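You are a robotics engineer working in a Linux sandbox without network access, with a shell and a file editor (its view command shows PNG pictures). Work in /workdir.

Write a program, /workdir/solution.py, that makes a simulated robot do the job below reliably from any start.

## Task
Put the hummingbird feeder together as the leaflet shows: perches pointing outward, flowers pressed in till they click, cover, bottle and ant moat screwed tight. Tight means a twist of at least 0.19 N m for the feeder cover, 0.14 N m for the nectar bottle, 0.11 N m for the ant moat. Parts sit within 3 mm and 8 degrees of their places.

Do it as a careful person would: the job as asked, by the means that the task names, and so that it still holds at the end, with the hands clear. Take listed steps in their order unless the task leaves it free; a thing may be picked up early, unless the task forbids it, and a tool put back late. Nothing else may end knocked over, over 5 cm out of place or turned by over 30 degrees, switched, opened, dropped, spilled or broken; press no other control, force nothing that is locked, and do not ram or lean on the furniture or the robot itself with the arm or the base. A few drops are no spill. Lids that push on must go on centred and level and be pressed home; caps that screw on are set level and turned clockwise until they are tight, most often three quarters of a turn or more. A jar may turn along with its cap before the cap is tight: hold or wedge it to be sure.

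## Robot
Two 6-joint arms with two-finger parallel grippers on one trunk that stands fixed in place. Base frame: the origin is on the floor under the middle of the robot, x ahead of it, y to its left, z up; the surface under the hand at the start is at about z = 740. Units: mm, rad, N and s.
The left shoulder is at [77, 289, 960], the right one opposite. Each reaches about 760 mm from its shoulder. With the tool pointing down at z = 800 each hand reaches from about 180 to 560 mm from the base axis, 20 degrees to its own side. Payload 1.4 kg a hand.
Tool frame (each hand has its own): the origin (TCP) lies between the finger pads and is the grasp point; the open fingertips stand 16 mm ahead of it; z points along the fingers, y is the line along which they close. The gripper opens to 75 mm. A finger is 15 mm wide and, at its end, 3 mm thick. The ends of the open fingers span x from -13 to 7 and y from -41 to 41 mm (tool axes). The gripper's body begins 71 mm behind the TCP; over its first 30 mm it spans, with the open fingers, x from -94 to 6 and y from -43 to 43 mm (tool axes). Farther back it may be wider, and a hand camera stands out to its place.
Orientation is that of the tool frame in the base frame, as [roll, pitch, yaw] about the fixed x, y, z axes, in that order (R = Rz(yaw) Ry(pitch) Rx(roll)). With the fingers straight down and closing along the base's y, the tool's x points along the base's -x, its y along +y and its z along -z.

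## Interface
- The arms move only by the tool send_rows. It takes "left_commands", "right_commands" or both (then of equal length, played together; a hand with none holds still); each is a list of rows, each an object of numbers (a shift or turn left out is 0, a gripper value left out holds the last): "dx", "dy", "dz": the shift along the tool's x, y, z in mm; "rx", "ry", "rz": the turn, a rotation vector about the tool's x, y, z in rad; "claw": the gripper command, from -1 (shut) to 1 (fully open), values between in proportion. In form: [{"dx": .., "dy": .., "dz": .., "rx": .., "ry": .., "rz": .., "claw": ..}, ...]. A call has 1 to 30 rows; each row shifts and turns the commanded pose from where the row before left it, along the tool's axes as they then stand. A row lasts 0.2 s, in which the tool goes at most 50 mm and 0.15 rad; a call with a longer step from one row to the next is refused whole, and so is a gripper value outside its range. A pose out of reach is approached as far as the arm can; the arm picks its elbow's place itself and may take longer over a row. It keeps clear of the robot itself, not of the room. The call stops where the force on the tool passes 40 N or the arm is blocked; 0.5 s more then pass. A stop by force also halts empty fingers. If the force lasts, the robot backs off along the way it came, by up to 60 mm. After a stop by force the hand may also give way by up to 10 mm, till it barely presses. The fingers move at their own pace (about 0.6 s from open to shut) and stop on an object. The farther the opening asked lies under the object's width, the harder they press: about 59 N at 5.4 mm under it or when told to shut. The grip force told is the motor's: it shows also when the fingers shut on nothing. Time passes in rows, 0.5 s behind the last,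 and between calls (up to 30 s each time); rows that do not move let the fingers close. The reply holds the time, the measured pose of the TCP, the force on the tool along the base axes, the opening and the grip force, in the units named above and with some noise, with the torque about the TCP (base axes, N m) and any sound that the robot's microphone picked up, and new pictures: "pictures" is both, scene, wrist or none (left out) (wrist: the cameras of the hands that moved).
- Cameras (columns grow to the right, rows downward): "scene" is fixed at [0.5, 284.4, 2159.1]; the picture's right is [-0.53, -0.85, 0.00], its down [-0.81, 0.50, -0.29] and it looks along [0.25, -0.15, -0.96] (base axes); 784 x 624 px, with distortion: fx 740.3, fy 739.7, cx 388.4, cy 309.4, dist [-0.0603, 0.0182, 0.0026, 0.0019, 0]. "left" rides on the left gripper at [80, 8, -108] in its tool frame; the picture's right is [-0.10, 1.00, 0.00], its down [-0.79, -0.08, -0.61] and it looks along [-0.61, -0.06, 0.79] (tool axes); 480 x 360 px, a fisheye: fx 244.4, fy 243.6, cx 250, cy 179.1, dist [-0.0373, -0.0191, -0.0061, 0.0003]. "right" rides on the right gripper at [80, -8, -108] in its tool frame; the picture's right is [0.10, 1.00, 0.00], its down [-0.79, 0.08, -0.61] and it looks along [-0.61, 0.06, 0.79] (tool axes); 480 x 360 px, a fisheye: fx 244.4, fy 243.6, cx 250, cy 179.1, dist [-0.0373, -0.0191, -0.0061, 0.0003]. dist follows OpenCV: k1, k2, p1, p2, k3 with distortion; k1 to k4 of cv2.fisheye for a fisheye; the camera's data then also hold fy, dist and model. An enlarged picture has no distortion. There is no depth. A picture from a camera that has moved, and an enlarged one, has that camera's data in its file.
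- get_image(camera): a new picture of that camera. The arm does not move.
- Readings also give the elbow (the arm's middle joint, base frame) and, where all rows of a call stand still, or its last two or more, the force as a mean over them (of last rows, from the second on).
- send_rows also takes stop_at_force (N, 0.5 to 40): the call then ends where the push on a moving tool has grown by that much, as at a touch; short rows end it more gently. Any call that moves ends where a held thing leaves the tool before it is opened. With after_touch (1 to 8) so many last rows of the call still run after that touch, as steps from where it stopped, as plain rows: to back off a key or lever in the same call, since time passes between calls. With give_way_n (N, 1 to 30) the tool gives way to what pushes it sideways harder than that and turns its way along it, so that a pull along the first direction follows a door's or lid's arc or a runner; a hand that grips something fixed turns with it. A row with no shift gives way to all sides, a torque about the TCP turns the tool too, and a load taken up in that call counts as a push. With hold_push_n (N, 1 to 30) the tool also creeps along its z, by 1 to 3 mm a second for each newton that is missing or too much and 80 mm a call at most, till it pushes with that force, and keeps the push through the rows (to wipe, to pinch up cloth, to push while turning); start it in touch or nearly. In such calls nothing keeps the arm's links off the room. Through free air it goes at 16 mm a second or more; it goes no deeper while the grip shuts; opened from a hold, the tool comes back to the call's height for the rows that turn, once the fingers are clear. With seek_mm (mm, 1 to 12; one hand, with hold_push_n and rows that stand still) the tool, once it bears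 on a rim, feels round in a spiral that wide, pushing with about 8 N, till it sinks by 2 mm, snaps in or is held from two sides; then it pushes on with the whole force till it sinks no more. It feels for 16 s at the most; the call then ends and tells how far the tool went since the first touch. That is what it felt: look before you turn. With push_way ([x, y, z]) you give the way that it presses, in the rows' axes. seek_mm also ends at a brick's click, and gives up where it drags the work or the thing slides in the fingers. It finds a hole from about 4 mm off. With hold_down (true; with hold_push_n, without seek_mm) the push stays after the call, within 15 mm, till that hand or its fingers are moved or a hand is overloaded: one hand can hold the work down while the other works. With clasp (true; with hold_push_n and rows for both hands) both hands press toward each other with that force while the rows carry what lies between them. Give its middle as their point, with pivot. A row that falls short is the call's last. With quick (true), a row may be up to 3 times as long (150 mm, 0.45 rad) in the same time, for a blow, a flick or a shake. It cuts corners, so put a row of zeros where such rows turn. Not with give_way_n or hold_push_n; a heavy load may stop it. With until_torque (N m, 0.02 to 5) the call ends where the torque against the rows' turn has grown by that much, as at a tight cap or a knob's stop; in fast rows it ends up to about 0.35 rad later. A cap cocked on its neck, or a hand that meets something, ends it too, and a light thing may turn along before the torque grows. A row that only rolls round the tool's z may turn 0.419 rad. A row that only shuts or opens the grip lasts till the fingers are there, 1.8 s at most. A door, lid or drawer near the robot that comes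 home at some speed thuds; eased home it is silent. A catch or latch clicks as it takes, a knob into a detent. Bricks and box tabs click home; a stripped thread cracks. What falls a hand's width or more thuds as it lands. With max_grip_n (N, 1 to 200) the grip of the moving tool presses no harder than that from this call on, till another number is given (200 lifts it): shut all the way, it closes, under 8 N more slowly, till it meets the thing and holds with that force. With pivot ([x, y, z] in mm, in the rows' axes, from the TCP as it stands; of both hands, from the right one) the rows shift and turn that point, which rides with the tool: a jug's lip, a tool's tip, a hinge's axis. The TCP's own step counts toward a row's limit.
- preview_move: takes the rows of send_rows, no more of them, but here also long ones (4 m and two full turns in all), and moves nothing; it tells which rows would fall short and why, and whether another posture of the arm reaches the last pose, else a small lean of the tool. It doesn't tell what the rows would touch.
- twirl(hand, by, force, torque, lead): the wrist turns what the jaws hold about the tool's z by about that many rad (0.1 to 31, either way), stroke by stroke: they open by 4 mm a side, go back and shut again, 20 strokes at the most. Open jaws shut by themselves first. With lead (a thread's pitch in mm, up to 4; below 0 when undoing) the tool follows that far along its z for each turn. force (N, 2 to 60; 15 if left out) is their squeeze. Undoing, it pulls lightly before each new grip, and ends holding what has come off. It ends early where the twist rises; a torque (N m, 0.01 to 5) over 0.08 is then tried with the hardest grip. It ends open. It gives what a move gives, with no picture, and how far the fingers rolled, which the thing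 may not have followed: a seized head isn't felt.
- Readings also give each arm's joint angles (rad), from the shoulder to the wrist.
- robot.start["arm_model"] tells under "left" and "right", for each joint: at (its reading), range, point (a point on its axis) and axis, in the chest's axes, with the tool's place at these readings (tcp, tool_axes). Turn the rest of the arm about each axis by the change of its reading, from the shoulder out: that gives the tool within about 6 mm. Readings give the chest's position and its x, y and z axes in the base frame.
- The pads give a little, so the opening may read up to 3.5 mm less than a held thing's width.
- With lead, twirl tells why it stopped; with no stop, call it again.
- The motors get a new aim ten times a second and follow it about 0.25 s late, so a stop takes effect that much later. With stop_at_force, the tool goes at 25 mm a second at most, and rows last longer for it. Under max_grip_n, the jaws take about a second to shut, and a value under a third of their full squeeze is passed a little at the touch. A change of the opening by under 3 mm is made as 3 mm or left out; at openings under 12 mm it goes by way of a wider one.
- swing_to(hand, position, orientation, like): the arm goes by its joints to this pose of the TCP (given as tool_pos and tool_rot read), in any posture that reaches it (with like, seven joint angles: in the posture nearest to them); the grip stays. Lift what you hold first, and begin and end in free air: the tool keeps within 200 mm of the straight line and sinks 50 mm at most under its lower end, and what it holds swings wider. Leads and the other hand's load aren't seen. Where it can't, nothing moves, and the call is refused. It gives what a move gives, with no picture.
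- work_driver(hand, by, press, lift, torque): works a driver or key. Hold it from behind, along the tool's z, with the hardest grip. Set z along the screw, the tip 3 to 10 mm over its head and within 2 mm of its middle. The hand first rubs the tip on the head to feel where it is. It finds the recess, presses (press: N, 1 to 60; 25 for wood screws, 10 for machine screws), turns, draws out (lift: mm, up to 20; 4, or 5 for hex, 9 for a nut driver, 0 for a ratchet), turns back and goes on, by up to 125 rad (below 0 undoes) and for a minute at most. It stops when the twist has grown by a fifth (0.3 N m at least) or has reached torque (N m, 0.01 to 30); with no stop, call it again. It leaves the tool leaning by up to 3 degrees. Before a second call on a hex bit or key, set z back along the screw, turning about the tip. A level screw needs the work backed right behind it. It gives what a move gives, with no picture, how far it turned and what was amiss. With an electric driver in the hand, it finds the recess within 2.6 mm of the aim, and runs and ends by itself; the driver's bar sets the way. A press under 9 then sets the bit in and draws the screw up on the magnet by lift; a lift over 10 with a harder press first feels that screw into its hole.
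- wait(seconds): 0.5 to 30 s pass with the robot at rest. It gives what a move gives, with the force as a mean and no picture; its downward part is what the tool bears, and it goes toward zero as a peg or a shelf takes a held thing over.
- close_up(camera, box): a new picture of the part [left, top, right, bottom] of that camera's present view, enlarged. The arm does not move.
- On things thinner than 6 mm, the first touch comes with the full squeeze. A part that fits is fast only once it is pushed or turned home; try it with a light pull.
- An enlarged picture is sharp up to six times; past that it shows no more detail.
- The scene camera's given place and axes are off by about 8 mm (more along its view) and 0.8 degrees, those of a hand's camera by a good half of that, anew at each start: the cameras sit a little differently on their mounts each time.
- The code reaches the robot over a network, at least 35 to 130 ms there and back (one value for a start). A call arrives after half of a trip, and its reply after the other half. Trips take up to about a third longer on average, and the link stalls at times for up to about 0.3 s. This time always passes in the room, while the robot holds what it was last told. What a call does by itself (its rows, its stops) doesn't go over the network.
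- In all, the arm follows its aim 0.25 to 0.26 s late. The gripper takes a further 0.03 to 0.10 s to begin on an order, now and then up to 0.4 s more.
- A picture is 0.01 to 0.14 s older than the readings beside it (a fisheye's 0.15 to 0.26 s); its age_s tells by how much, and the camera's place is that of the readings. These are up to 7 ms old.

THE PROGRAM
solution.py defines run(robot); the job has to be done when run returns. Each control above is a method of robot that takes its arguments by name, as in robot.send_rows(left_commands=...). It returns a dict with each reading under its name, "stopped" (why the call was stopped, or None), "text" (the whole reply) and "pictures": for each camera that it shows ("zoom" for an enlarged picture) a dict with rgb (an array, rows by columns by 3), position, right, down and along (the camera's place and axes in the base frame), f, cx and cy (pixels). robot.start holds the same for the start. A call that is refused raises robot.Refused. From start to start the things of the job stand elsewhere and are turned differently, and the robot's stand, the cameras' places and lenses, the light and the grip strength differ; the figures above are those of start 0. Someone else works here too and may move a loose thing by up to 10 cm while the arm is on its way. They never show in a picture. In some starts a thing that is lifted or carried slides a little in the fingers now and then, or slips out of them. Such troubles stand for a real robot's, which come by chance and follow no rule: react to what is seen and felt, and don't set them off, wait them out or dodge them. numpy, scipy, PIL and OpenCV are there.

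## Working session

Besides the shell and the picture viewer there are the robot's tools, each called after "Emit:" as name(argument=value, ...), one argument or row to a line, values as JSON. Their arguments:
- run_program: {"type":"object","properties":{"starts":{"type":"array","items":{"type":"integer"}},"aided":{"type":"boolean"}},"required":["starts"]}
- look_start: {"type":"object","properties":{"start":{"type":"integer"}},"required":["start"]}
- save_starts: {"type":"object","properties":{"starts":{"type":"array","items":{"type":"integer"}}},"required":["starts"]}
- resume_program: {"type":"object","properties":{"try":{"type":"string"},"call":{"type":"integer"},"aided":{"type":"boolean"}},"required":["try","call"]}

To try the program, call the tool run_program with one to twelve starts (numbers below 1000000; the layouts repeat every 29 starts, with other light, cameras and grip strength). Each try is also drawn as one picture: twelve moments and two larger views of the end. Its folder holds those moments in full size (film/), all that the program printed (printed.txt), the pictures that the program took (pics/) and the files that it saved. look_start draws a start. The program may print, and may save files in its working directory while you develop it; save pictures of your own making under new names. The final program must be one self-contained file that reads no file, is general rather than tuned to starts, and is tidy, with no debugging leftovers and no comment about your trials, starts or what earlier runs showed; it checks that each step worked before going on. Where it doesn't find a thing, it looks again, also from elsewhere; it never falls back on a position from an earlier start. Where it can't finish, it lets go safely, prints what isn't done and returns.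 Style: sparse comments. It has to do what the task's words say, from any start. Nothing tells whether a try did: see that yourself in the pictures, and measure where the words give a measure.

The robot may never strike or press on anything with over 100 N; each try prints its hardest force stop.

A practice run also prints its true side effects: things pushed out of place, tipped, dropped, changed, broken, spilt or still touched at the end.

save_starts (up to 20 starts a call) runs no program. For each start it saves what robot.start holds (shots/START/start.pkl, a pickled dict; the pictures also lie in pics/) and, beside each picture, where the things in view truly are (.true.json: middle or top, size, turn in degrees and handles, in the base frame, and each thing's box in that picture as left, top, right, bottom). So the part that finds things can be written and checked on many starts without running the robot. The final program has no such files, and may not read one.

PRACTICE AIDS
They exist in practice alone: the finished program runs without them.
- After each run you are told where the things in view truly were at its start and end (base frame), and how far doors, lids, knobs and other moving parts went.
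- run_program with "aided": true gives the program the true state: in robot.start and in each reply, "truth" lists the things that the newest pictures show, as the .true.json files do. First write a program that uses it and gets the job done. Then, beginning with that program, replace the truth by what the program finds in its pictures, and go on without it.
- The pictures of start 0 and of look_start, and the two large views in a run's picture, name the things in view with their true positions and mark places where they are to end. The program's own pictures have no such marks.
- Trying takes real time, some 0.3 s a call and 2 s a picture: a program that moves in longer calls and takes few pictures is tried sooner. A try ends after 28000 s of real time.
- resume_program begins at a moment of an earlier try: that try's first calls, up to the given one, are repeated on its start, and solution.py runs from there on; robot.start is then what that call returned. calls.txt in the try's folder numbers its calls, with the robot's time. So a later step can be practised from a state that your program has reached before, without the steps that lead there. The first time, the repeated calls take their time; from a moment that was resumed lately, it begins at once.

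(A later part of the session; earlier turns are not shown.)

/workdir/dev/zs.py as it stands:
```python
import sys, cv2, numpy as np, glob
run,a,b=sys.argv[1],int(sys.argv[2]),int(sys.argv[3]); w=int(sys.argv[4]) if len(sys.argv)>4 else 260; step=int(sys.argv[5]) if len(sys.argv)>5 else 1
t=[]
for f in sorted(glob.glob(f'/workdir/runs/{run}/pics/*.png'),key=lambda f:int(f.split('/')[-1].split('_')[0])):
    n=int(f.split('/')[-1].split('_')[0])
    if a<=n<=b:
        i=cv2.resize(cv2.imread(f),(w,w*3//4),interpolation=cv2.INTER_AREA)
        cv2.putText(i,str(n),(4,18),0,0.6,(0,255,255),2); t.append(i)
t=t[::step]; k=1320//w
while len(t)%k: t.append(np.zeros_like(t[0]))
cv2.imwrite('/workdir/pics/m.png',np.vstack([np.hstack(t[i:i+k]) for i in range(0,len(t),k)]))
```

Emit:
run_program(
  starts=[613,636,609,612,615,617,620,622,625,629,632,637],
)

```text
start 613: the program ran to its end; ended at 1684 s after 930 calls; force stops 0; side effects: none; picture: runs/065_start613/film.png
truly, at the start (base frame, mm): feeder basin middle [441.0, -101.0, 754.0], turned -87.0 degrees; perch middle [363.0, 290.0, 746.0], turned -103.0 degrees; perch middle [670.0, 199.0, 746.0], turned -81.0 degrees; perch middle [421.0, 33.0, 746.0], turned -109.0 degrees; perch middle [401.0, 155.0, 746.0], turned -28.0 degrees; perch middle [676.0, 137.0, 746.0], turned 71.0 degrees; feeder cover middle [682.0, -535.0, 756.0], turned 34.0 degrees; feeding flower middle [425.0, 231.0, 752.0], turned 49.0 degrees; feeding flower middle [610.0, 283.0, 750.0], turned -70.0 degrees; feeding flower middle [559.0, 394.0, 750.0], turned 72.0 degrees; feeding flower middle [335.0, 138.0, 750.0], turned 174.0 degrees; feeding flower middle [581.0, 138.0, 750.0], turned -9.0 degrees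; nectar bottle middle [633.0, -253.0, 768.0], turned 171.0 degrees; ant moat middle [417.0, -413.0, 762.0], turned -39.0 degrees; drying board middle [500.0, 240.0, 750.0], turned -90.0 degrees
truly, at the end (base frame, mm): feeder basin middle [421.0, -154.0, 754.0], turned 23.0 degrees; perch middle [341.0, -102.0, 757.0], turned 150.0 degrees; perch middle [351.0, -209.0, 757.0], turned -139.0 degrees; perch middle [455.0, -232.0, 757.0], turned -67.0 degrees; perch middle [509.0, -140.0, 757.0], turned 6.0 degrees; perch middle [439.0, -60.0, 757.0], turned 79.0 degrees; feeder cover middle [419.0, -149.0, 776.0], turned 66.0 degrees; feeding flower middle [376.0, -158.0, 776.0], turned -51.0 degrees; feeding flower middle [460.0, -166.0, 776.0], turned -43.0 degrees; feeding flower middle [415.0, -192.0, 776.0], turned 170.0 degrees; feeding flower middle [448.0, -116.0, 776.0], turned 57.0 degrees; feeding flower middle [397.0, -111.0, 776.0], turned -120.0 degrees; nectar bottle middle [419.0, -149.0, 860.0], turned 36.0 degrees; ant moat middle [419.0, -149.0, 970.0], turned -111.0 degrees; drying board middle [500.0, 240.0, 750.0], turned -90.0 degrees; bottle block middle [623.0, -341.0, 755.0], turned -89.0 degrees
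Setback: the left arm was stopped: stopped in row 7 (left hand): the held thing left the tool; the commanded pose is now the measured one
Setback: the bottle is not where it was
The feeder is put together.

start 636: the program ran to its end; ended at 2004 s after 1058 calls; force stops 0; side effects: none; picture: runs/065_start636/film.png
truly, at the start (base frame, mm): feeder basin middle [624.0, 101.0, 754.0], turned -107.0 degrees; perch middle [620.0, 488.0, 755.0], turned 136.0 degrees; perch middle [416.0, 240.0, 746.0], turned 32.0 degrees; perch middle [464.0, 405.0, 746.0], turned 115.0 degrees; perch middle [390.0, 506.0, 746.0], turned -178.0 degrees; perch middle [415.0, 132.0, 746.0], turned 100.0 degrees; feeder cover middle [436.0, -250.0, 756.0], turned 23.0 degrees; feeding flower middle [459.0, 453.0, 750.0], turned -2.0 degrees; feeding flower middle [566.0, 557.0, 750.0], turned 149.0 degrees; feeding flower middle [382.0, 328.0, 750.0], turned 84.0 degrees; feeding flower middle [409.0, 383.0, 750.0], turned 155.0 degrees; feeding flower middle [645.0, 347.0, 750.0], turned 80.0 degrees; nectar bottle middle [414.0, 33.0, 768.0], turned 80.0 degrees; ant moat middle [501.0, -108.0, 762.0], turned 80.0 degrees; drying board middle [550.0, 390.0, 750.0], turned -90.0 degrees; bottle block middle [650.0, -150.0, 755.0], turned -90.0 degrees
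truly, at the end (base frame, mm): feeder basin middle [449.0, -188.0, 754.0], turned -149.0 degrees; perch middle [536.0, -228.0, 757.0], turned -23.0 degrees; perch middle [364.0, -214.0, 757.0], turned -166.0 degrees; perch middle [445.0, -283.0, 757.0], turned -95.0 degrees; perch middle [512.0, -124.0, 757.0], turned 49.0 degrees; perch middle [405.0, -115.0, 757.0], turned 122.0 degrees; feeder cover middle [452.0, -193.0, 776.0], turned 15.0 degrees; feeding flower middle [415.0, -216.0, 776.0], turned 54.0 degrees; feeding flower middle [496.0, -195.0, 776.0], turned 13.0 degrees; feeding flower middle [468.0, -152.0, 776.0], turned 20.0 degrees; feeding flower middle [418.0, -165.0, 776.0], turned -154.0 degrees; feeding flower middle [463.0, -235.0, 776.0], turned -69.0 degrees; nectar bottle middle [452.0, -193.0, 860.0], turned -4.0 degrees; ant moat middle [452.0, -193.0, 970.0], turned -106.0 degrees; drying board middle [550.0, 390.0, 750.0], turned -90.0 degrees
Setback: the flower is not where it was
The feeder is put together.

start 609: the program ran to its end; ended at 1754 s after 1057 calls; force stops 0; side effects: none; picture: runs/065_start609/film.png
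truly, at the start (base frame, mm): feeder basin middle [478.0, -58.0, 754.0], turned 28.0 degrees; perch middle [257.0, 315.0, 746.0], turned 84.0 degrees; perch middle [253.0, 96.0, 746.0], turned -163.0 degrees; perch middle [328.0, 168.0, 754.0], turned -70.0 degrees; perch middle [314.0, -17.0, 746.0], turned 77.0 degrees; perch middle [562.0, 385.0, 746.0], turned 41.0 degrees; feeder cover middle [332.0, -322.0, 756.0], turned 85.0 degrees; feeding flower middle [482.0, 348.0, 750.0], turned -105.0 degrees; feeding flower middle [545.0, 152.0, 750.0], turned 124.0 degrees; feeding flower middle [277.0, 367.0, 750.0], turned 63.0 degrees; feeding flower middle [244.0, -76.0, 750.0], turned 86.0 degrees; feeding flower middle [531.0, 212.0, 750.0], turned 172.0 degrees; nectar bottle middle [539.0, -229.0, 827.0], turned -28.0 degrees; ant moat middle [548.0, -431.0, 762.0], turned -108.0 degrees; drying board middle [400.0, 240.0, 750.0], turned -90.0 degrees; bottle block middle [563.0, -311.0, 755.0], turned -98.0 degrees
truly, at the end (base frame, mm): feeder basin middle [315.0, -85.0, 754.0], turned -175.0 degrees; perch middle [399.0, -55.0, 757.0], turned 24.0 degrees; perch middle [227.0, -70.0, 757.0], turned 166.0 degrees; perch middle [307.0, 0.0, 757.0], turned 96.0 degrees; perch middle [268.0, -169.0, 757.0], turned -121.0 degrees; perch middle [374.0, -160.0, 757.0], turned -50.0 degrees; feeder cover middle [315.0, -91.0, 776.0], turned -43.0 degrees; feeding flower middle [337.0, -129.0, 776.0], turned -141.0 degrees; feeding flower middle [320.0, -47.0, 776.0], turned -157.0 degrees; feeding flower middle [275.0, -72.0, 776.0], turned 8.0 degrees; feeding flower middle [285.0, -123.0, 776.0], turned 75.0 degrees; feeding flower middle [358.0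, -82.0, 776.0], turned 73.0 degrees; nectar bottle middle [315.0, -91.0, 860.0], turned 91.0 degrees; ant moat middle [315.0, -91.0, 970.0], turned 169.0 degrees; drying board middle [400.0, 240.0, 750.0], turned -90.0 degrees; bottle block middle [563.0, -311.0, 755.0], turned -98.0 degrees
The feeder is put together.

start 612: the program ran to its end; ended at 1596 s after 894 calls; force stops 0; side effects: none; picture: runs/065_start612/film.png
truly, at the start (base frame, mm): feeder basin middle [545.0, 0.0, 754.0], turned -90.0 degrees; perch middle [366.0, 279.0, 746.0], turned -19.0 degrees; perch middle [640.0, 473.0, 746.0], turned 113.0 degrees; perch middle [343.0, 202.0, 746.0], turned 143.0 degrees; perch middle [614.0, 144.0, 746.0], turned 140.0 degrees; perch middle [649.0, 220.0, 746.0], turned 55.0 degrees; feeder cover middle [401.0, -197.0, 756.0], turned -78.0 degrees; feeding flower middle [372.0, 381.0, 750.0], turned -173.0 degrees; feeding flower middle [415.0, 465.0, 750.0], turned 140.0 degrees; feeding flower middle [404.0, -51.0, 750.0], turned 143.0 degrees; feeding flower middle [425.0, 407.0, 752.0], turned 114.0 degrees; feeding flower middle [580.0, 240.0, 750.0], turned 75.0 degrees; nectar bottle middle [566.0, -159.0, 768.0], turned -80.0 degrees; ant moat middle [436.0, -380.0, 762.0], turned -127.0 degrees; drying board middle [500.0, 290.0, 750.0], turned -90.0 degrees
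truly, at the end (base frame, mm): feeder basin middle [360.0, 23.0, 754.0], turned 80.0 degrees; perch middle [367.0, -67.0, 757.0], turned -83.0 degrees; perch middle [273.0, -16.0, 757.0], turned -154.0 degrees; perch middle [445.0, 7.0, 757.0], turned -11.0 degrees; perch middle [292.0, 89.0, 757.0], turned 135.0 degrees; perch middle [398.0, 104.0, 757.0], turned 62.0 degrees; feeder cover middle [355.0, 24.0, 776.0], turned 160.0 degrees; feeding flower middle [399.0, 22.0, 776.0], turned 66.0 degrees; feeding flower middle [368.0, -19.0, 776.0], turned -149.0 degrees; feeding flower middle [320.0, 50.0, 776.0], turned -130.0 degrees; feeding flower middle [319.0, -1.0, 776.0], turned -98.0 degrees; feeding flower middle [370.0, 65.0, 776.0], turned 2.0 degrees; nectar bottle middle [355.0, 24.0, 860.0], turned -41.0 degrees; ant moat middle [355.0, 24.0, 970.0], turned 176.0 degrees; drying board middle [501.0, 290.0, 750.0], turned -90.0 degrees
Setback: the left arm was stopped: stopped in row 15 (left hand): the held thing left the tool; the commanded pose is now the measured one
Setback: the hand did not get to the perch
Setback: the left arm was stopped: out of reach
The feeder is put together.

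start 615: the program ran to its end; ended at 1596 s after 904 calls; force stops 0; side effects: none; picture: runs/065_start615/film.png
truly, at the start (base frame, mm): feeder basin middle [302.0, -43.0, 754.0], turned -8.0 degrees; perch middle [308.0, 98.0, 746.0], turned -61.0 degrees; perch middle [262.0, 300.0, 746.0], turned -160.0 degrees; perch middle [251.0, 388.0, 746.0], turned -177.0 degrees; perch middle [301.0, 527.0, 746.0], turned -7.0 degrees; perch middle [524.0, 29.0, 746.0], turned -12.0 degrees; feeder cover middle [307.0, -236.0, 756.0], turned 87.0 degrees; feeding flower middle [484.0, 202.0, 750.0], turned 99.0 degrees; feeding flower middle [427.0, 532.0, 750.0], turned 101.0 degrees; feeding flower middle [489.0, 323.0, 750.0], turned 146.0 degrees; feeding flower middle [577.0, 58.0, 750.0], turned 87.0 degrees; feeding flower middle [544.0, 243.0, 750.0], turned 107.0 degrees; nectar bottle middle [375.0, -412.0, 768.0], turned -140.0 degrees; ant moat middle [548.0, -53.0, 762.0], turned 131.0 degrees; bottle block middle [500.0, -200.0, 755.0], turned -90.0 degrees; drying board middle [400.0, 340.0, 750.0], turned -90.0 degrees
truly, at the end (base frame, mm): feeder basin middle [326.0, -64.0, 754.0], turned 118.0 degrees; perch middle [231.0, -55.0, 757.0], turned 173.0 degrees; perch middle [304.0, 23.0, 757.0], turned 100.0 degrees; perch middle [282.0, -149.0, 757.0], turned -115.0 degrees; perch middle [387.0, -130.0, 757.0], turned -44.0 degrees; perch middle [401.0, -24.0, 757.0], turned 29.0 degrees; feeder cover middle [321.0, -67.0, 776.0], turned -59.0 degrees; feeding flower middle [365.0, -71.0, 776.0], turned -152.0 degrees; feeding flower middle [288.0, -38.0, 776.0], turned -60.0 degrees; feeding flower middle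 [331.0, -110.0, 776.0], turned -12.0 degrees; feeding flower middle [283.0, -90.0, 776.0], turned -33.0 degrees; feeding flower middle [338.0, -26.0, 776.0], turned -68.0 degrees; nectar bottle middle [321.0, -67.0, 860.0], turned 6.0 degrees; ant moat middle [321.0, -67.0, 970.0], turned -133.0 degrees; drying board middle [400.0, 340.0, 750.0], turned -90.0 degrees; bottle block middle [500.0, -200.0, 755.0], turned -90.0 degrees
Setback: the flower is not where it was
The feeder is put together.

start 617: the program ran to its end; ended at 1523 s after 869 calls; force stops 0; side effects: none; picture: runs/065_start617/film.png
truly, at the start (base frame, mm): feeder basin middle [495.0, -50.0, 754.0], turned -90.0 degrees; perch middle [287.0, 77.0, 746.0], turned -170.0 degrees; perch middle [308.0, 457.0, 746.0], turned 107.0 degrees; perch middle [338.0, -86.0, 746.0], turned 114.0 degrees; perch middle [632.0, -130.0, 746.0], turned 62.0 degrees; perch middle [627.0, -39.0, 746.0], turned -105.0 degrees; feeder cover middle [403.0, -280.0, 756.0], turned 180.0 degrees; feeding flower middle [573.0, 137.0, 750.0], turned -53.0 degrees; feeding flower middle [353.0, 305.0, 750.0], turned 93.0 degrees; feeding flower middle [371.0, 255.0, 750.0], turned 93.0 degrees; feeding flower middle [344.0, 171.0, 750.0], turned -109.0 degrees; feeding flower middle [570.0, 209.0, 750.0], turned -57.0 degrees; nectar bottle middle [410.0, -488.0, 768.0], turned -89.0 degrees; ant moat middle [573.0, -445.0, 762.0], turned 54.0 degrees; bottle block middle [550.0, -300.0, 755.0], turned -90.0 degrees; drying board middle [450.0, 240.0, 750.0], turned -90.0 degrees
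truly, at the end (base frame, mm): feeder basin middle [336.0, -82.0, 754.0], turned -66.0 degrees; perch middle [431.0, -98.0, 757.0], turned -12.0 degrees; perch middle [259.0, -118.0, 757.0], turned -155.0 degrees; perch middle [352.0, -171.0, 757.0], turned -83.0 degrees; perch middle [386.0, -1.0, 757.0], turned 61.0 degrees; feeder cover middle [341.0, -80.0, 776.0], turned -178.0 degrees; feeding flower middle [383.0, -65.0, 776.0], turned -160.0 degrees; feeding flower middle [317.0, -116.0, 776.0], turned -112.0 degrees; feeding flower middle [299.0, -68.0, 776.0], turned 55.0 degrees; feeding flower middle [340.0, -36.0, 776.0], turned 128.0 degrees; feeding flower middle [368.0, -115.0, 776.0], turned -150.0 degrees; nectar bottle middle [341.0, -80.0, 860.0], turned 35.0 degrees; ant moat middle [341.0, -80.0, 970.0], turned -113.0 degrees; drying board middle [450.0, 240.0, 750.0], turned -90.0 degrees; bottle block middle [550.0, -300.0, 755.0], turned -90.0 degrees
Setback: the right arm was stopped: stopped in row 5 (right hand): the held thing left the tool; the commanded pose is now the measured one
The feeder is put together.

start 620: the program ran to its end; ended at 1456 s after 810 calls; force stops 1, the hardest at 40 N; side effects: none; picture: runs/065_start620/film.png
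truly, at the start (base frame, mm): feeder basin middle [502.0, -37.0, 754.0], turned 96.0 degrees; perch middle [295.0, 451.0, 746.0], turned -77.0 degrees; perch middle [249.0, 120.0, 746.0], turned -107.0 degrees; perch middle [242.0, 250.0, 746.0], turned 94.0 degrees; perch middle [567.0, 250.0, 746.0], turned -165.0 degrees; perch middle [345.0, 44.0, 746.0], turned -82.0 degrees; feeder cover middle [370.0, -227.0, 756.0], turned 84.0 degrees; feeding flower middle [311.0, 184.0, 750.0], turned 121.0 degrees; feeding flower middle [493.0, 376.0, 750.0], turned -34.0 degrees; feeding flower middle [496.0, 260.0, 750.0], turned -14.0 degrees; feeding flower middle [292.0, 335.0, 750.0], turned -140.0 degrees; feeding flower middle [282.0, -120.0, 750.0], turned -128.0 degrees; nectar bottle middle [485.0, -475.0, 768.0], turned -89.0 degrees; ant moat middle [318.0, -365.0, 762.0], turned -28.0 degrees; bottle block middle [500.0, -250.0, 755.0], turned -90.0 degrees; drying board middle [400.0, 290.0, 750.0], turned -90.0 degrees
truly, at the end (base frame, mm): feeder basin middle [309.0, -112.0, 754.0], turned -19.0 degrees; perch middle [385.0, -54.0, 757.0], turned 36.0 degrees; perch middle [281.0, -193.0, 757.0], turned -109.0 degrees; perch middle [284.0, -19.0, 757.0], turned 108.0 degrees; perch middle [384.0, -161.0, 757.0], turned -37.0 degrees; perch middle [220.0, -105.0, 757.0], turned 179.0 degrees; feeder cover middle [311.0, -106.0, 776.0], turned -79.0 degrees; feeding flower middle [341.0, -74.0, 776.0], turned 89.0 degrees; feeding flower middle [268.0, -115.0, 776.0], turned 14.0 degrees; feeding flower middle [290.0, -68.0, 776.0], turned 2.0 degrees; feeding flower middle [351.0, -125.0, 776.0], turned 14.0 degrees; feeding flower middle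 [306.0, -150.0, 776.0], turned -121.0 degrees; nectar bottle middle [311.0, -106.0, 860.0], turned 49.0 degrees; ant moat middle [311.0, -106.0, 970.0], turned 133.0 degrees; drying board middle [400.0, 290.0, 750.0], turned -90.0 degrees; bottle block middle [500.0, -250.0, 755.0], turned -90.0 degrees
Setback: the right arm was stopped: stopped in row 8 (right hand): the force on the tool passed its limit at 40 N (the readings are from after the stop); the commanded pose is now the measured one
The feeder is put together.

start 622: the program ran to its end; ended at 1681 s after 972 calls; force stops 0; side effects: none; picture: runs/065_start622/film.png
truly, at the start (base frame, mm): feeder basin middle [524.0, 101.0, 754.0], turned 90.0 degrees; perch middle [358.0, 623.0, 746.0], turned -10.0 degrees; perch middle [312.0, 553.0, 746.0], turned 161.0 degrees; perch middle [352.0, 226.0, 746.0], turned -6.0 degrees; perch middle [583.0, 437.0, 746.0], turned 67.0 degrees; perch middle [594.0, 592.0, 746.0], turned -58.0 degrees; feeder cover middle [416.0, -239.0, 756.0], turned -122.0 degrees; feeding flower middle [574.0, 334.0, 750.0], turned -81.0 degrees; feeding flower middle [362.0, 405.0, 750.0], turned -6.0 degrees; feeding flower middle [466.0, 224.0, 750.0], turned 13.0 degrees; feeding flower middle [298.0, 415.0, 750.0], turned 13.0 degrees; feeding flower middle [542.0, 245.0, 750.0], turned 49.0 degrees; nectar bottle middle [626.0, -201.0, 768.0], turned -49.0 degrees; ant moat middle [390.0, 9.0, 762.0], turned 94.0 degrees; drying board middle [450.0, 440.0, 750.0], turned -90.0 degrees; bottle block middle [611.0, -92.0, 755.0], turned -101.0 degrees
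truly, at the end (base frame, mm): feeder basin middle [371.0, -49.0, 754.0], turned -1.0 degrees; perch middle [369.0, -135.0, 757.0], turned -91.0 degrees; perch middle [426.0, 29.0, 757.0], turned 53.0 degrees; perch middle [457.0, -74.0, 757.0], turned -19.0 degrees; perch middle [284.0, -70.0, 757.0], turned -163.0 degrees; perch middle [319.0, 31.0, 757.0], turned 125.0 degrees; feeder cover middle [371.0, -44.0, 776.0], turned -26.0 degrees; feeding flower middle [327.0, -38.0, 776.0], turned -39.0 degrees; feeding flower middle [403.0, -74.0, 776.0], turned 16.0 degrees; feeding flower middle [363.0, 0.0, 776.0], turned 133.0 degrees; feeding flower middle [352.0, -83.0, 776.0], turned -32.0 degrees; feeding flower middle [410.0, -23.0, 776.0], turned 153.0 degrees; nectar bottle middle [371.0, -44.0, 860.0], turned 33.0 degrees; ant moat middle [371.0, -44.0, 970.0], turned 131.0 degrees; drying board middle [450.0, 440.0, 750.0], turned -90.0 degrees
The feeder is put together.

start 625: the program ran to its end; ended at 1915 s after 998 calls; force stops 0; side effects: none; picture: runs/065_start625/film.png
truly, at the start (base frame, mm): feeder basin middle [455.0, 30.0, 754.0], turned 100.0 degrees; perch middle [376.0, 303.0, 746.0], turned 108.0 degrees; perch middle [685.0, 172.0, 746.0], turned -72.0 degrees; perch middle [356.0, 396.0, 746.0], turned 66.0 degrees; perch middle [687.0, 90.0, 746.0], turned -83.0 degrees; perch middle [424.0, 571.0, 746.0], turned 123.0 degrees; feeder cover middle [454.0, -398.0, 756.0], turned -50.0 degrees; feeding flower middle [592.0, 150.0, 750.0], turned 79.0 degrees; feeding flower middle [420.0, 489.0, 750.0], turned 40.0 degrees; feeding flower middle [382.0, 201.0, 750.0], turned -28.0 degrees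; feeding flower middle [593.0, 268.0, 752.0], turned 126.0 degrees; feeding flower middle [623.0, 392.0, 750.0], turned -39.0 degrees; nectar bottle middle [693.0, 5.0, 768.0], turned -56.0 degrees; ant moat middle [696.0, -144.0, 762.0], turned -156.0 degrees; drying board middle [512.0, 340.0, 750.0], turned -86.0 degrees; bottle block middle [600.0, -200.0, 755.0], turned -90.0 degrees
truly, at the end (base frame, mm): feeder basin middle [414.0, -85.0, 754.0], turned -62.0 degrees; perch middle [457.0, 0.0, 757.0], turned 65.0 degrees; perch middle [338.0, -126.0, 757.0], turned -152.0 degrees; perch middle [352.0, -20.0, 757.0], turned 136.0 degrees; perch middle [509.0, -94.0, 757.0], turned -7.0 degrees; perch middle [435.0, -172.0, 757.0], turned -80.0 degrees; feeder cover middle [418.0, -82.0, 776.0], turned 42.0 degrees; feeding flower middle [448.0, -115.0, 776.0], turned -107.0 degrees; feeding flower middle [375.0, -74.0, 776.0], turned -99.0 degrees; feeding flower middle [458.0, -64.0, 776.0], turned 37.0 degrees; feeding flower middle [397.0, -121.0, 776.0], turned -155.0 degrees; feeding flower middle [414.0, -39.0, 776.0], turned -160.0 degrees; nectar bottle middle [418.0, -82.0, 860.0], turned -149.0 degrees; ant moat middle [418.0, -82.0, 970.0], turned 52.0 degrees; drying board middle [512.0, 340.0, 750.0], turned -86.0 degrees
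Setback: the flower is not where it was
Setback: the left hand met something
The feeder is put together.

start 629: the program ran to its end; ended at 1453 s after 769 calls; force stops 0; side effects: none; picture: runs/065_start629/film.png
truly, at the start (base frame, mm): feeder basin middle [373.0, -131.0, 754.0], turned -3.0 degrees; perch middle [309.0, 223.0, 746.0], turned -72.0 degrees; perch middle [611.0, 50.0, 746.0], turned -82.0 degrees; perch middle [520.0, 260.0, 755.0], turned -176.0 degrees; perch middle [318.0, 294.0, 746.0], turned -67.0 degrees; perch middle [302.0, 8.0, 746.0], turned -80.0 degrees; feeder cover middle [377.0, -373.0, 756.0], turned 49.0 degrees; feeding flower middle [482.0, 66.0, 750.0], turned 166.0 degrees; feeding flower middle [483.0, 416.0, 750.0], turned -146.0 degrees; feeding flower middle [568.0, 153.0, 750.0], turned -44.0 degrees; feeding flower middle [362.0, 429.0, 750.0], turned 74.0 degrees; feeding flower middle [553.0, 336.0, 750.0], turned 95.0 degrees; nectar bottle middle [628.0, -45.0, 768.0], turned -146.0 degrees; ant moat middle [517.0, -411.0, 762.0], turned -70.0 degrees; bottle block middle [550.0, -300.0, 755.0], turned -90.0 degrees; drying board middle [450.0, 240.0, 750.0], turned -92.0 degrees
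truly, at the end (base frame, mm): feeder basin middle [392.0, -150.0, 754.0], turned -99.0 degrees; perch middle [308.0, -136.0, 757.0], turned 171.0 degrees; perch middle [357.0, -232.0, 757.0], turned -117.0 degrees; perch middle [479.0, -110.0, 757.0], turned 27.0 degrees; perch middle [462.0, -215.0, 757.0], turned -45.0 degrees; perch middle [383.0, -61.0, 757.0], turned 100.0 degrees; feeder cover middle [398.0, -151.0, 776.0], turned -6.0 degrees; feeding flower middle [427.0, -118.0, 776.0], turned -106.0 degrees; feeding flower middle [355.0, -160.0, 776.0], turned 48.0 degrees; feeding flower middle [376.0, -113.0, 776.0], turned -11.0 degrees; feeding flower middle [393.0, -194.0, 776.0], turned 47.0 degrees; feeding flower middle [438.0, -169.0, 776.0], turned -32.0 degrees; nectar bottle middle [398.0, -151.0, 860.0], turned -132.0 degrees; ant moat middle [398.0, -151.0, 970.0], turned 143.0 degrees; drying board middle [450.0, 240.0, 750.0], turned -92.0 degrees; bottle block middle [550.0, -300.0, 755.0], turned -90.0 degrees
The feeder is put together.

start 632: the program ran to its end; ended at 1646 s after 884 calls; force stops 0; side effects: none; picture: runs/065_start632/film.png
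truly, at the start (base frame, mm): feeder basin middle [476.0, -14.0, 754.0], turned -156.0 degrees; perch middle [528.0, 142.0, 755.0], turned 70.0 degrees; perch middle [392.0, 207.0, 746.0], turned -99.0 degrees; perch middle [442.0, 468.0, 746.0], turned -117.0 degrees; perch middle [766.0, 248.0, 746.0], turned 34.0 degrees; perch middle [410.0, 368.0, 746.0], turned -88.0 degrees; feeder cover middle [485.0, -223.0, 756.0], turned -84.0 degrees; feeding flower middle [640.0, 120.0, 750.0], turned 98.0 degrees; feeding flower middle [473.0, 212.0, 750.0], turned -23.0 degrees; feeding flower middle [587.0, 462.0, 750.0], turned -116.0 degrees; feeding flower middle [382.0, 137.0, 750.0], turned 52.0 degrees; feeding flower middle [665.0, 172.0, 750.0], turned 89.0 degrees; nectar bottle middle [684.0, -93.0, 768.0], turned -113.0 degrees; ant moat middle [519.0, -362.0, 762.0], turned 166.0 degrees; drying board middle [550.0, 290.0, 750.0], turned -90.0 degrees
truly, at the end (base frame, mm): feeder basin middle [450.0, -193.0, 754.0], turned 87.0 degrees; perch middle [478.0, -108.0, 757.0], turned 69.0 degrees; perch middle [369.0, -242.0, 757.0], turned -147.0 degrees; perch middle [469.0, -280.0, 757.0], turned -74.0 degrees; perch middle [374.0, -135.0, 757.0], turned 141.0 degrees; perch middle [536.0, -197.0, 757.0], turned -3.0 degrees; feeder cover middle [445.0, -192.0, 776.0], turned 59.0 degrees; feeding flower middle [401.0, -196.0, 776.0], turned 172.0 degrees; feeding flower middle [435.0, -235.0, 776.0], turned -79.0 degrees; feeding flower middle [482.0, -215.0, 776.0], turned -84.0 degrees; feeding flower middle [428.0, -152.0, 776.0], turned 149.0 degrees; feeding flower middle [478.0, -164.0, 776.0], turned -12.0 degrees; nectar bottle middle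 [445.0, -192.0, 860.0], turned -104.0 degrees; ant moat middle [445.0, -192.0, 970.0], turned 116.0 degrees; drying board middle [550.0, 290.0, 750.0], turned -90.0 degrees
Setback: the perch is not where it was
The feeder is put together.

start 637: the program ran to its end; ended at 1712 s after 967 calls; force stops 0; side effects: none; picture: runs/065_start637/film.png
truly, at the start (base frame, mm): feeder basin middle [499.0, -63.0, 754.0], turned -85.0 degrees; perch middle [621.0, 128.0, 746.0], turned 21.0 degrees; perch middle [300.0, 369.0, 746.0], turned -178.0 degrees; perch middle [429.0, 377.0, 746.0], turned -114.0 degrees; perch middle [339.0, -17.0, 746.0], turned -150.0 degrees; perch middle [326.0, 54.0, 746.0], turned -144.0 degrees; feeder cover middle [420.0, -322.0, 756.0], turned 92.0 degrees; feeding flower middle [352.0, 240.0, 750.0], turned -121.0 degrees; feeding flower middle [499.0, 352.0, 750.0], turned 68.0 degrees; feeding flower middle [532.0, 67.0, 750.0], turned -60.0 degrees; feeding flower middle [630.0, -36.0, 750.0], turned -11.0 degrees; feeding flower middle [305.0, 139.0, 750.0], turned -29.0 degrees; nectar bottle middle [727.0, -461.0, 768.0], turned -62.0 degrees; ant moat middle [579.0, -448.0, 762.0], turned -9.0 degrees; drying board middle [450.0, 190.0, 750.0], turned -90.0 degrees; bottle block middle [619.0, -323.0, 755.0], turned -97.0 degrees
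truly, at the end (base frame, mm): feeder basin middle [360.0, -115.0, 754.0], turned -126.0 degrees; perch middle [291.0, -171.0, 757.0], turned -144.0 degrees; perch middle [291.0, -64.0, 757.0], turned 144.0 degrees; perch middle [394.0, -31.0, 757.0], turned 71.0 degrees; perch middle [456.0, -118.0, 757.0], turned -1.0 degrees; perch middle [393.0, -205.0, 757.0], turned -72.0 degrees; feeder cover middle [365.0, -118.0, 776.0], turned -129.0 degrees; feeding flower middle [328.0, -142.0, 776.0], turned 0.0 degrees; feeding flower middle [376.0, -160.0, 776.0], turned 128.0 degrees; feeding flower middle [409.0, -120.0, 776.0], turned -149.0 degrees; feeding flower middle [331.0, -90.0, 776.0], turned 85.0 degrees; feeding flower middle [381.0, -77.0, 776.0], turned -28.0 degrees; nectar bottle middle [365.0, -118.0, 860.0], turned -180.0 degrees; ant moat middle [365.0, -118.0, 970.0], turned 122.0 degrees; drying board middle [450.0, 190.0, 750.0], turned -90.0 degrees; bottle block middle [619.0, -323.0, 755.0], turned -97.0 degrees
Setback: the perch could not be lined up
The feeder is put together.
```

View /workdir/runs/065_start617/film.png

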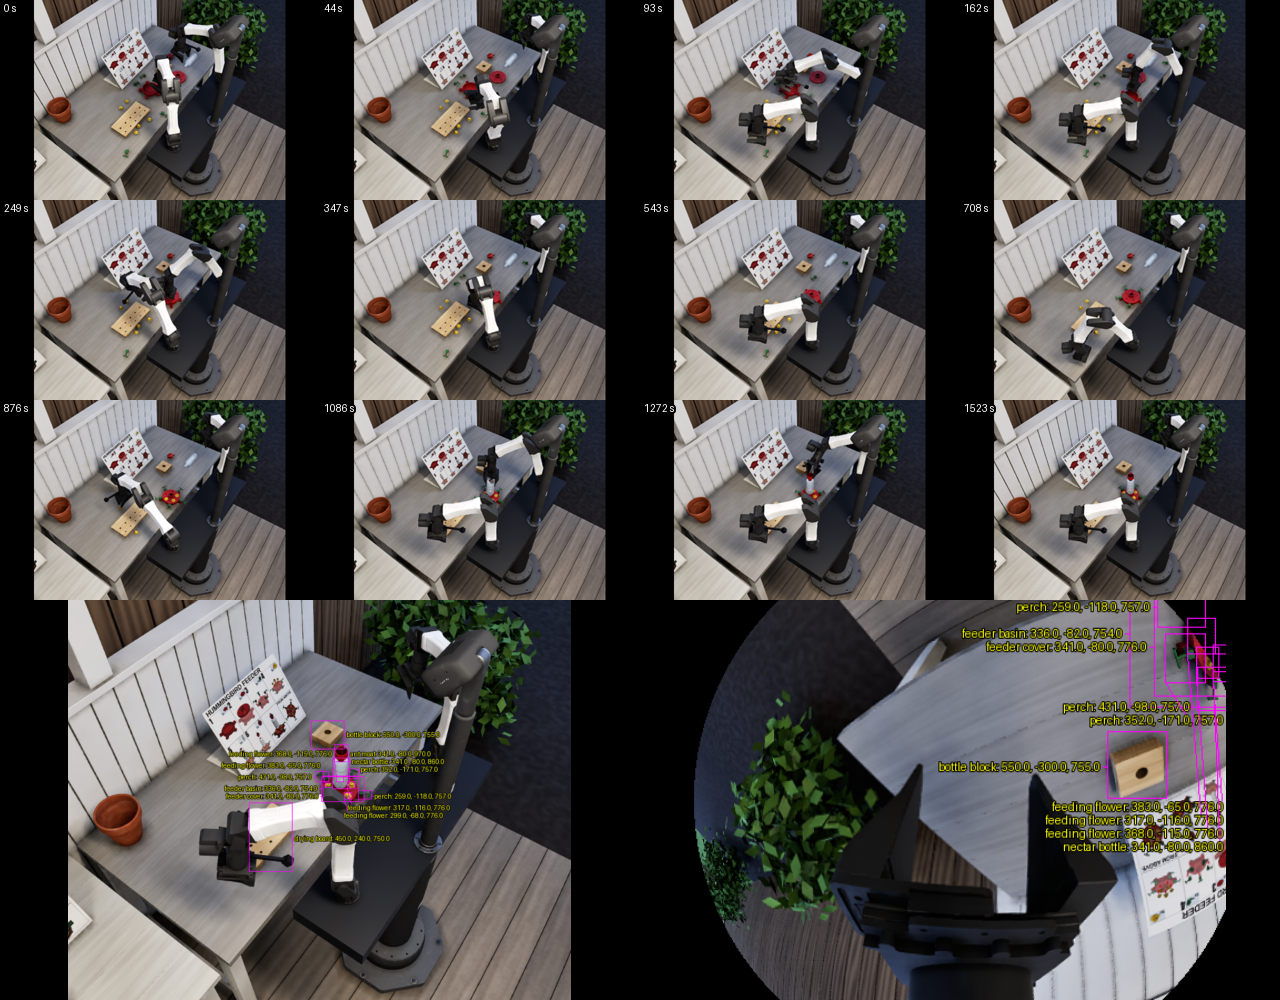

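```bash
cd /workdir; cmp solution.py /tmp/v065/solution.py && echo same; grep -nE "open\(|pickle|truth|import " solution.py; grep -n "#" solution.py | grep -v -- "-----"; grep -n "print(" solution.py; ls runs/065_start617/pics | sort -n | tail -24 | grep png; ls runs/065_start617/film
```

```text
same
5:import contextlib
6:import copy
7:import functools
8:import itertools
10:import cv2
11:import numpy as np
12:from scipy.spatial import ConvexHull, cKDTree
13:from scipy.spatial.transform import Rotation
299:# Sections through a finger: z, front x, back x, outer y, inner y.
539:        # The quadratic cost that the picture alone sets about the pose, with the swell taken out.
907:    # Pictures
1159:    # Room to move
1365:# Poses in which a part may be set down between two grips, with their cost.
1372:# Poses from which a fallen perch topples on towards upright when it is let go.
1917:# Heights of a part on the one that takes it: at the first touch, at rest, and home.
1925:# The push while screwing: under it, the feeder turns on the table only at a twist well over tight.
1898:                print('Setback:', trouble)
2378:        print('The feeder is put together.')
2382:        print(f'Not finished: {error}. Not fitted: {left or "nothing"}.')
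890_zoom.png
899_zoom.png
902_zoom.png
903_zoom.png
911_zoom.png
913_zoom.png
914_zoom.png
923_zoom.png
924_zoom.png
926_zoom.png
927_zoom.png
928_zoom.png
00_0s.png
01_44s.png
02_93s.png
03_162s.png
04_249s.png
05_347s.png
06_543s.png
07_708s.png
08_876s.png
09_1086s.png
10_1272s.png
11_1523s.png
```

```bash
cd /workdir/dev; python zs.py 065_start617 920 930 440 1
```

```text
(no output)
```

View /workdir/pics/m.png

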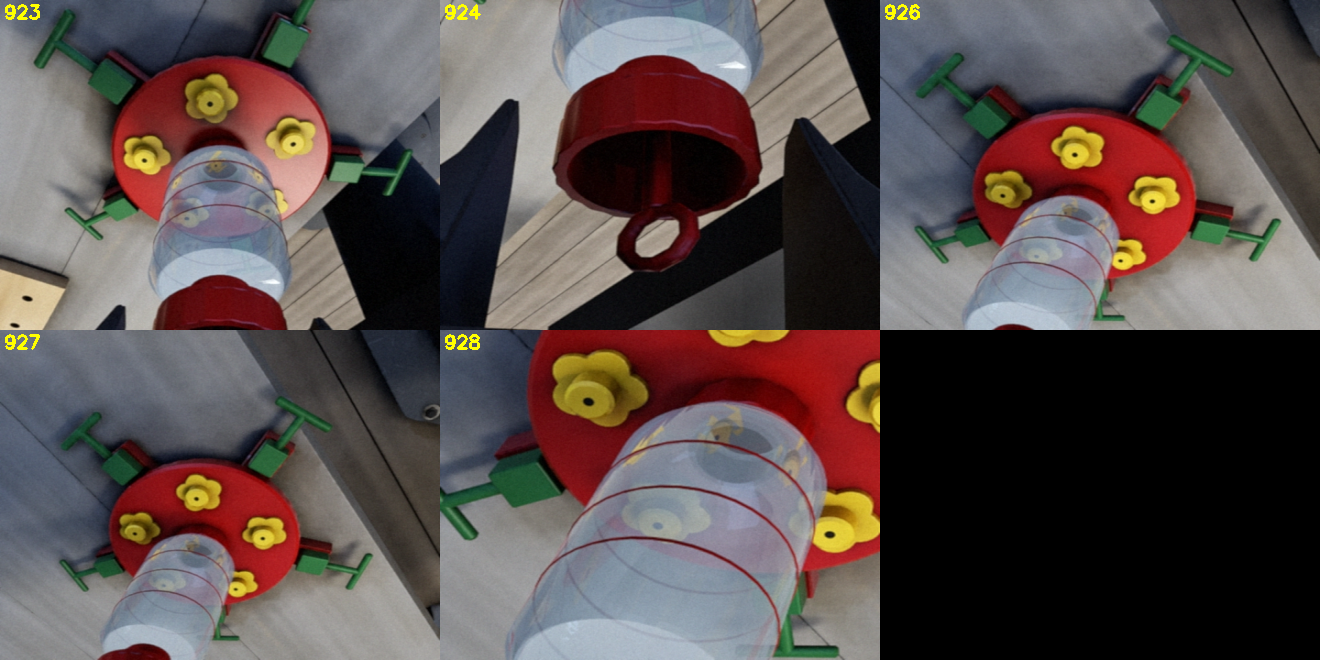

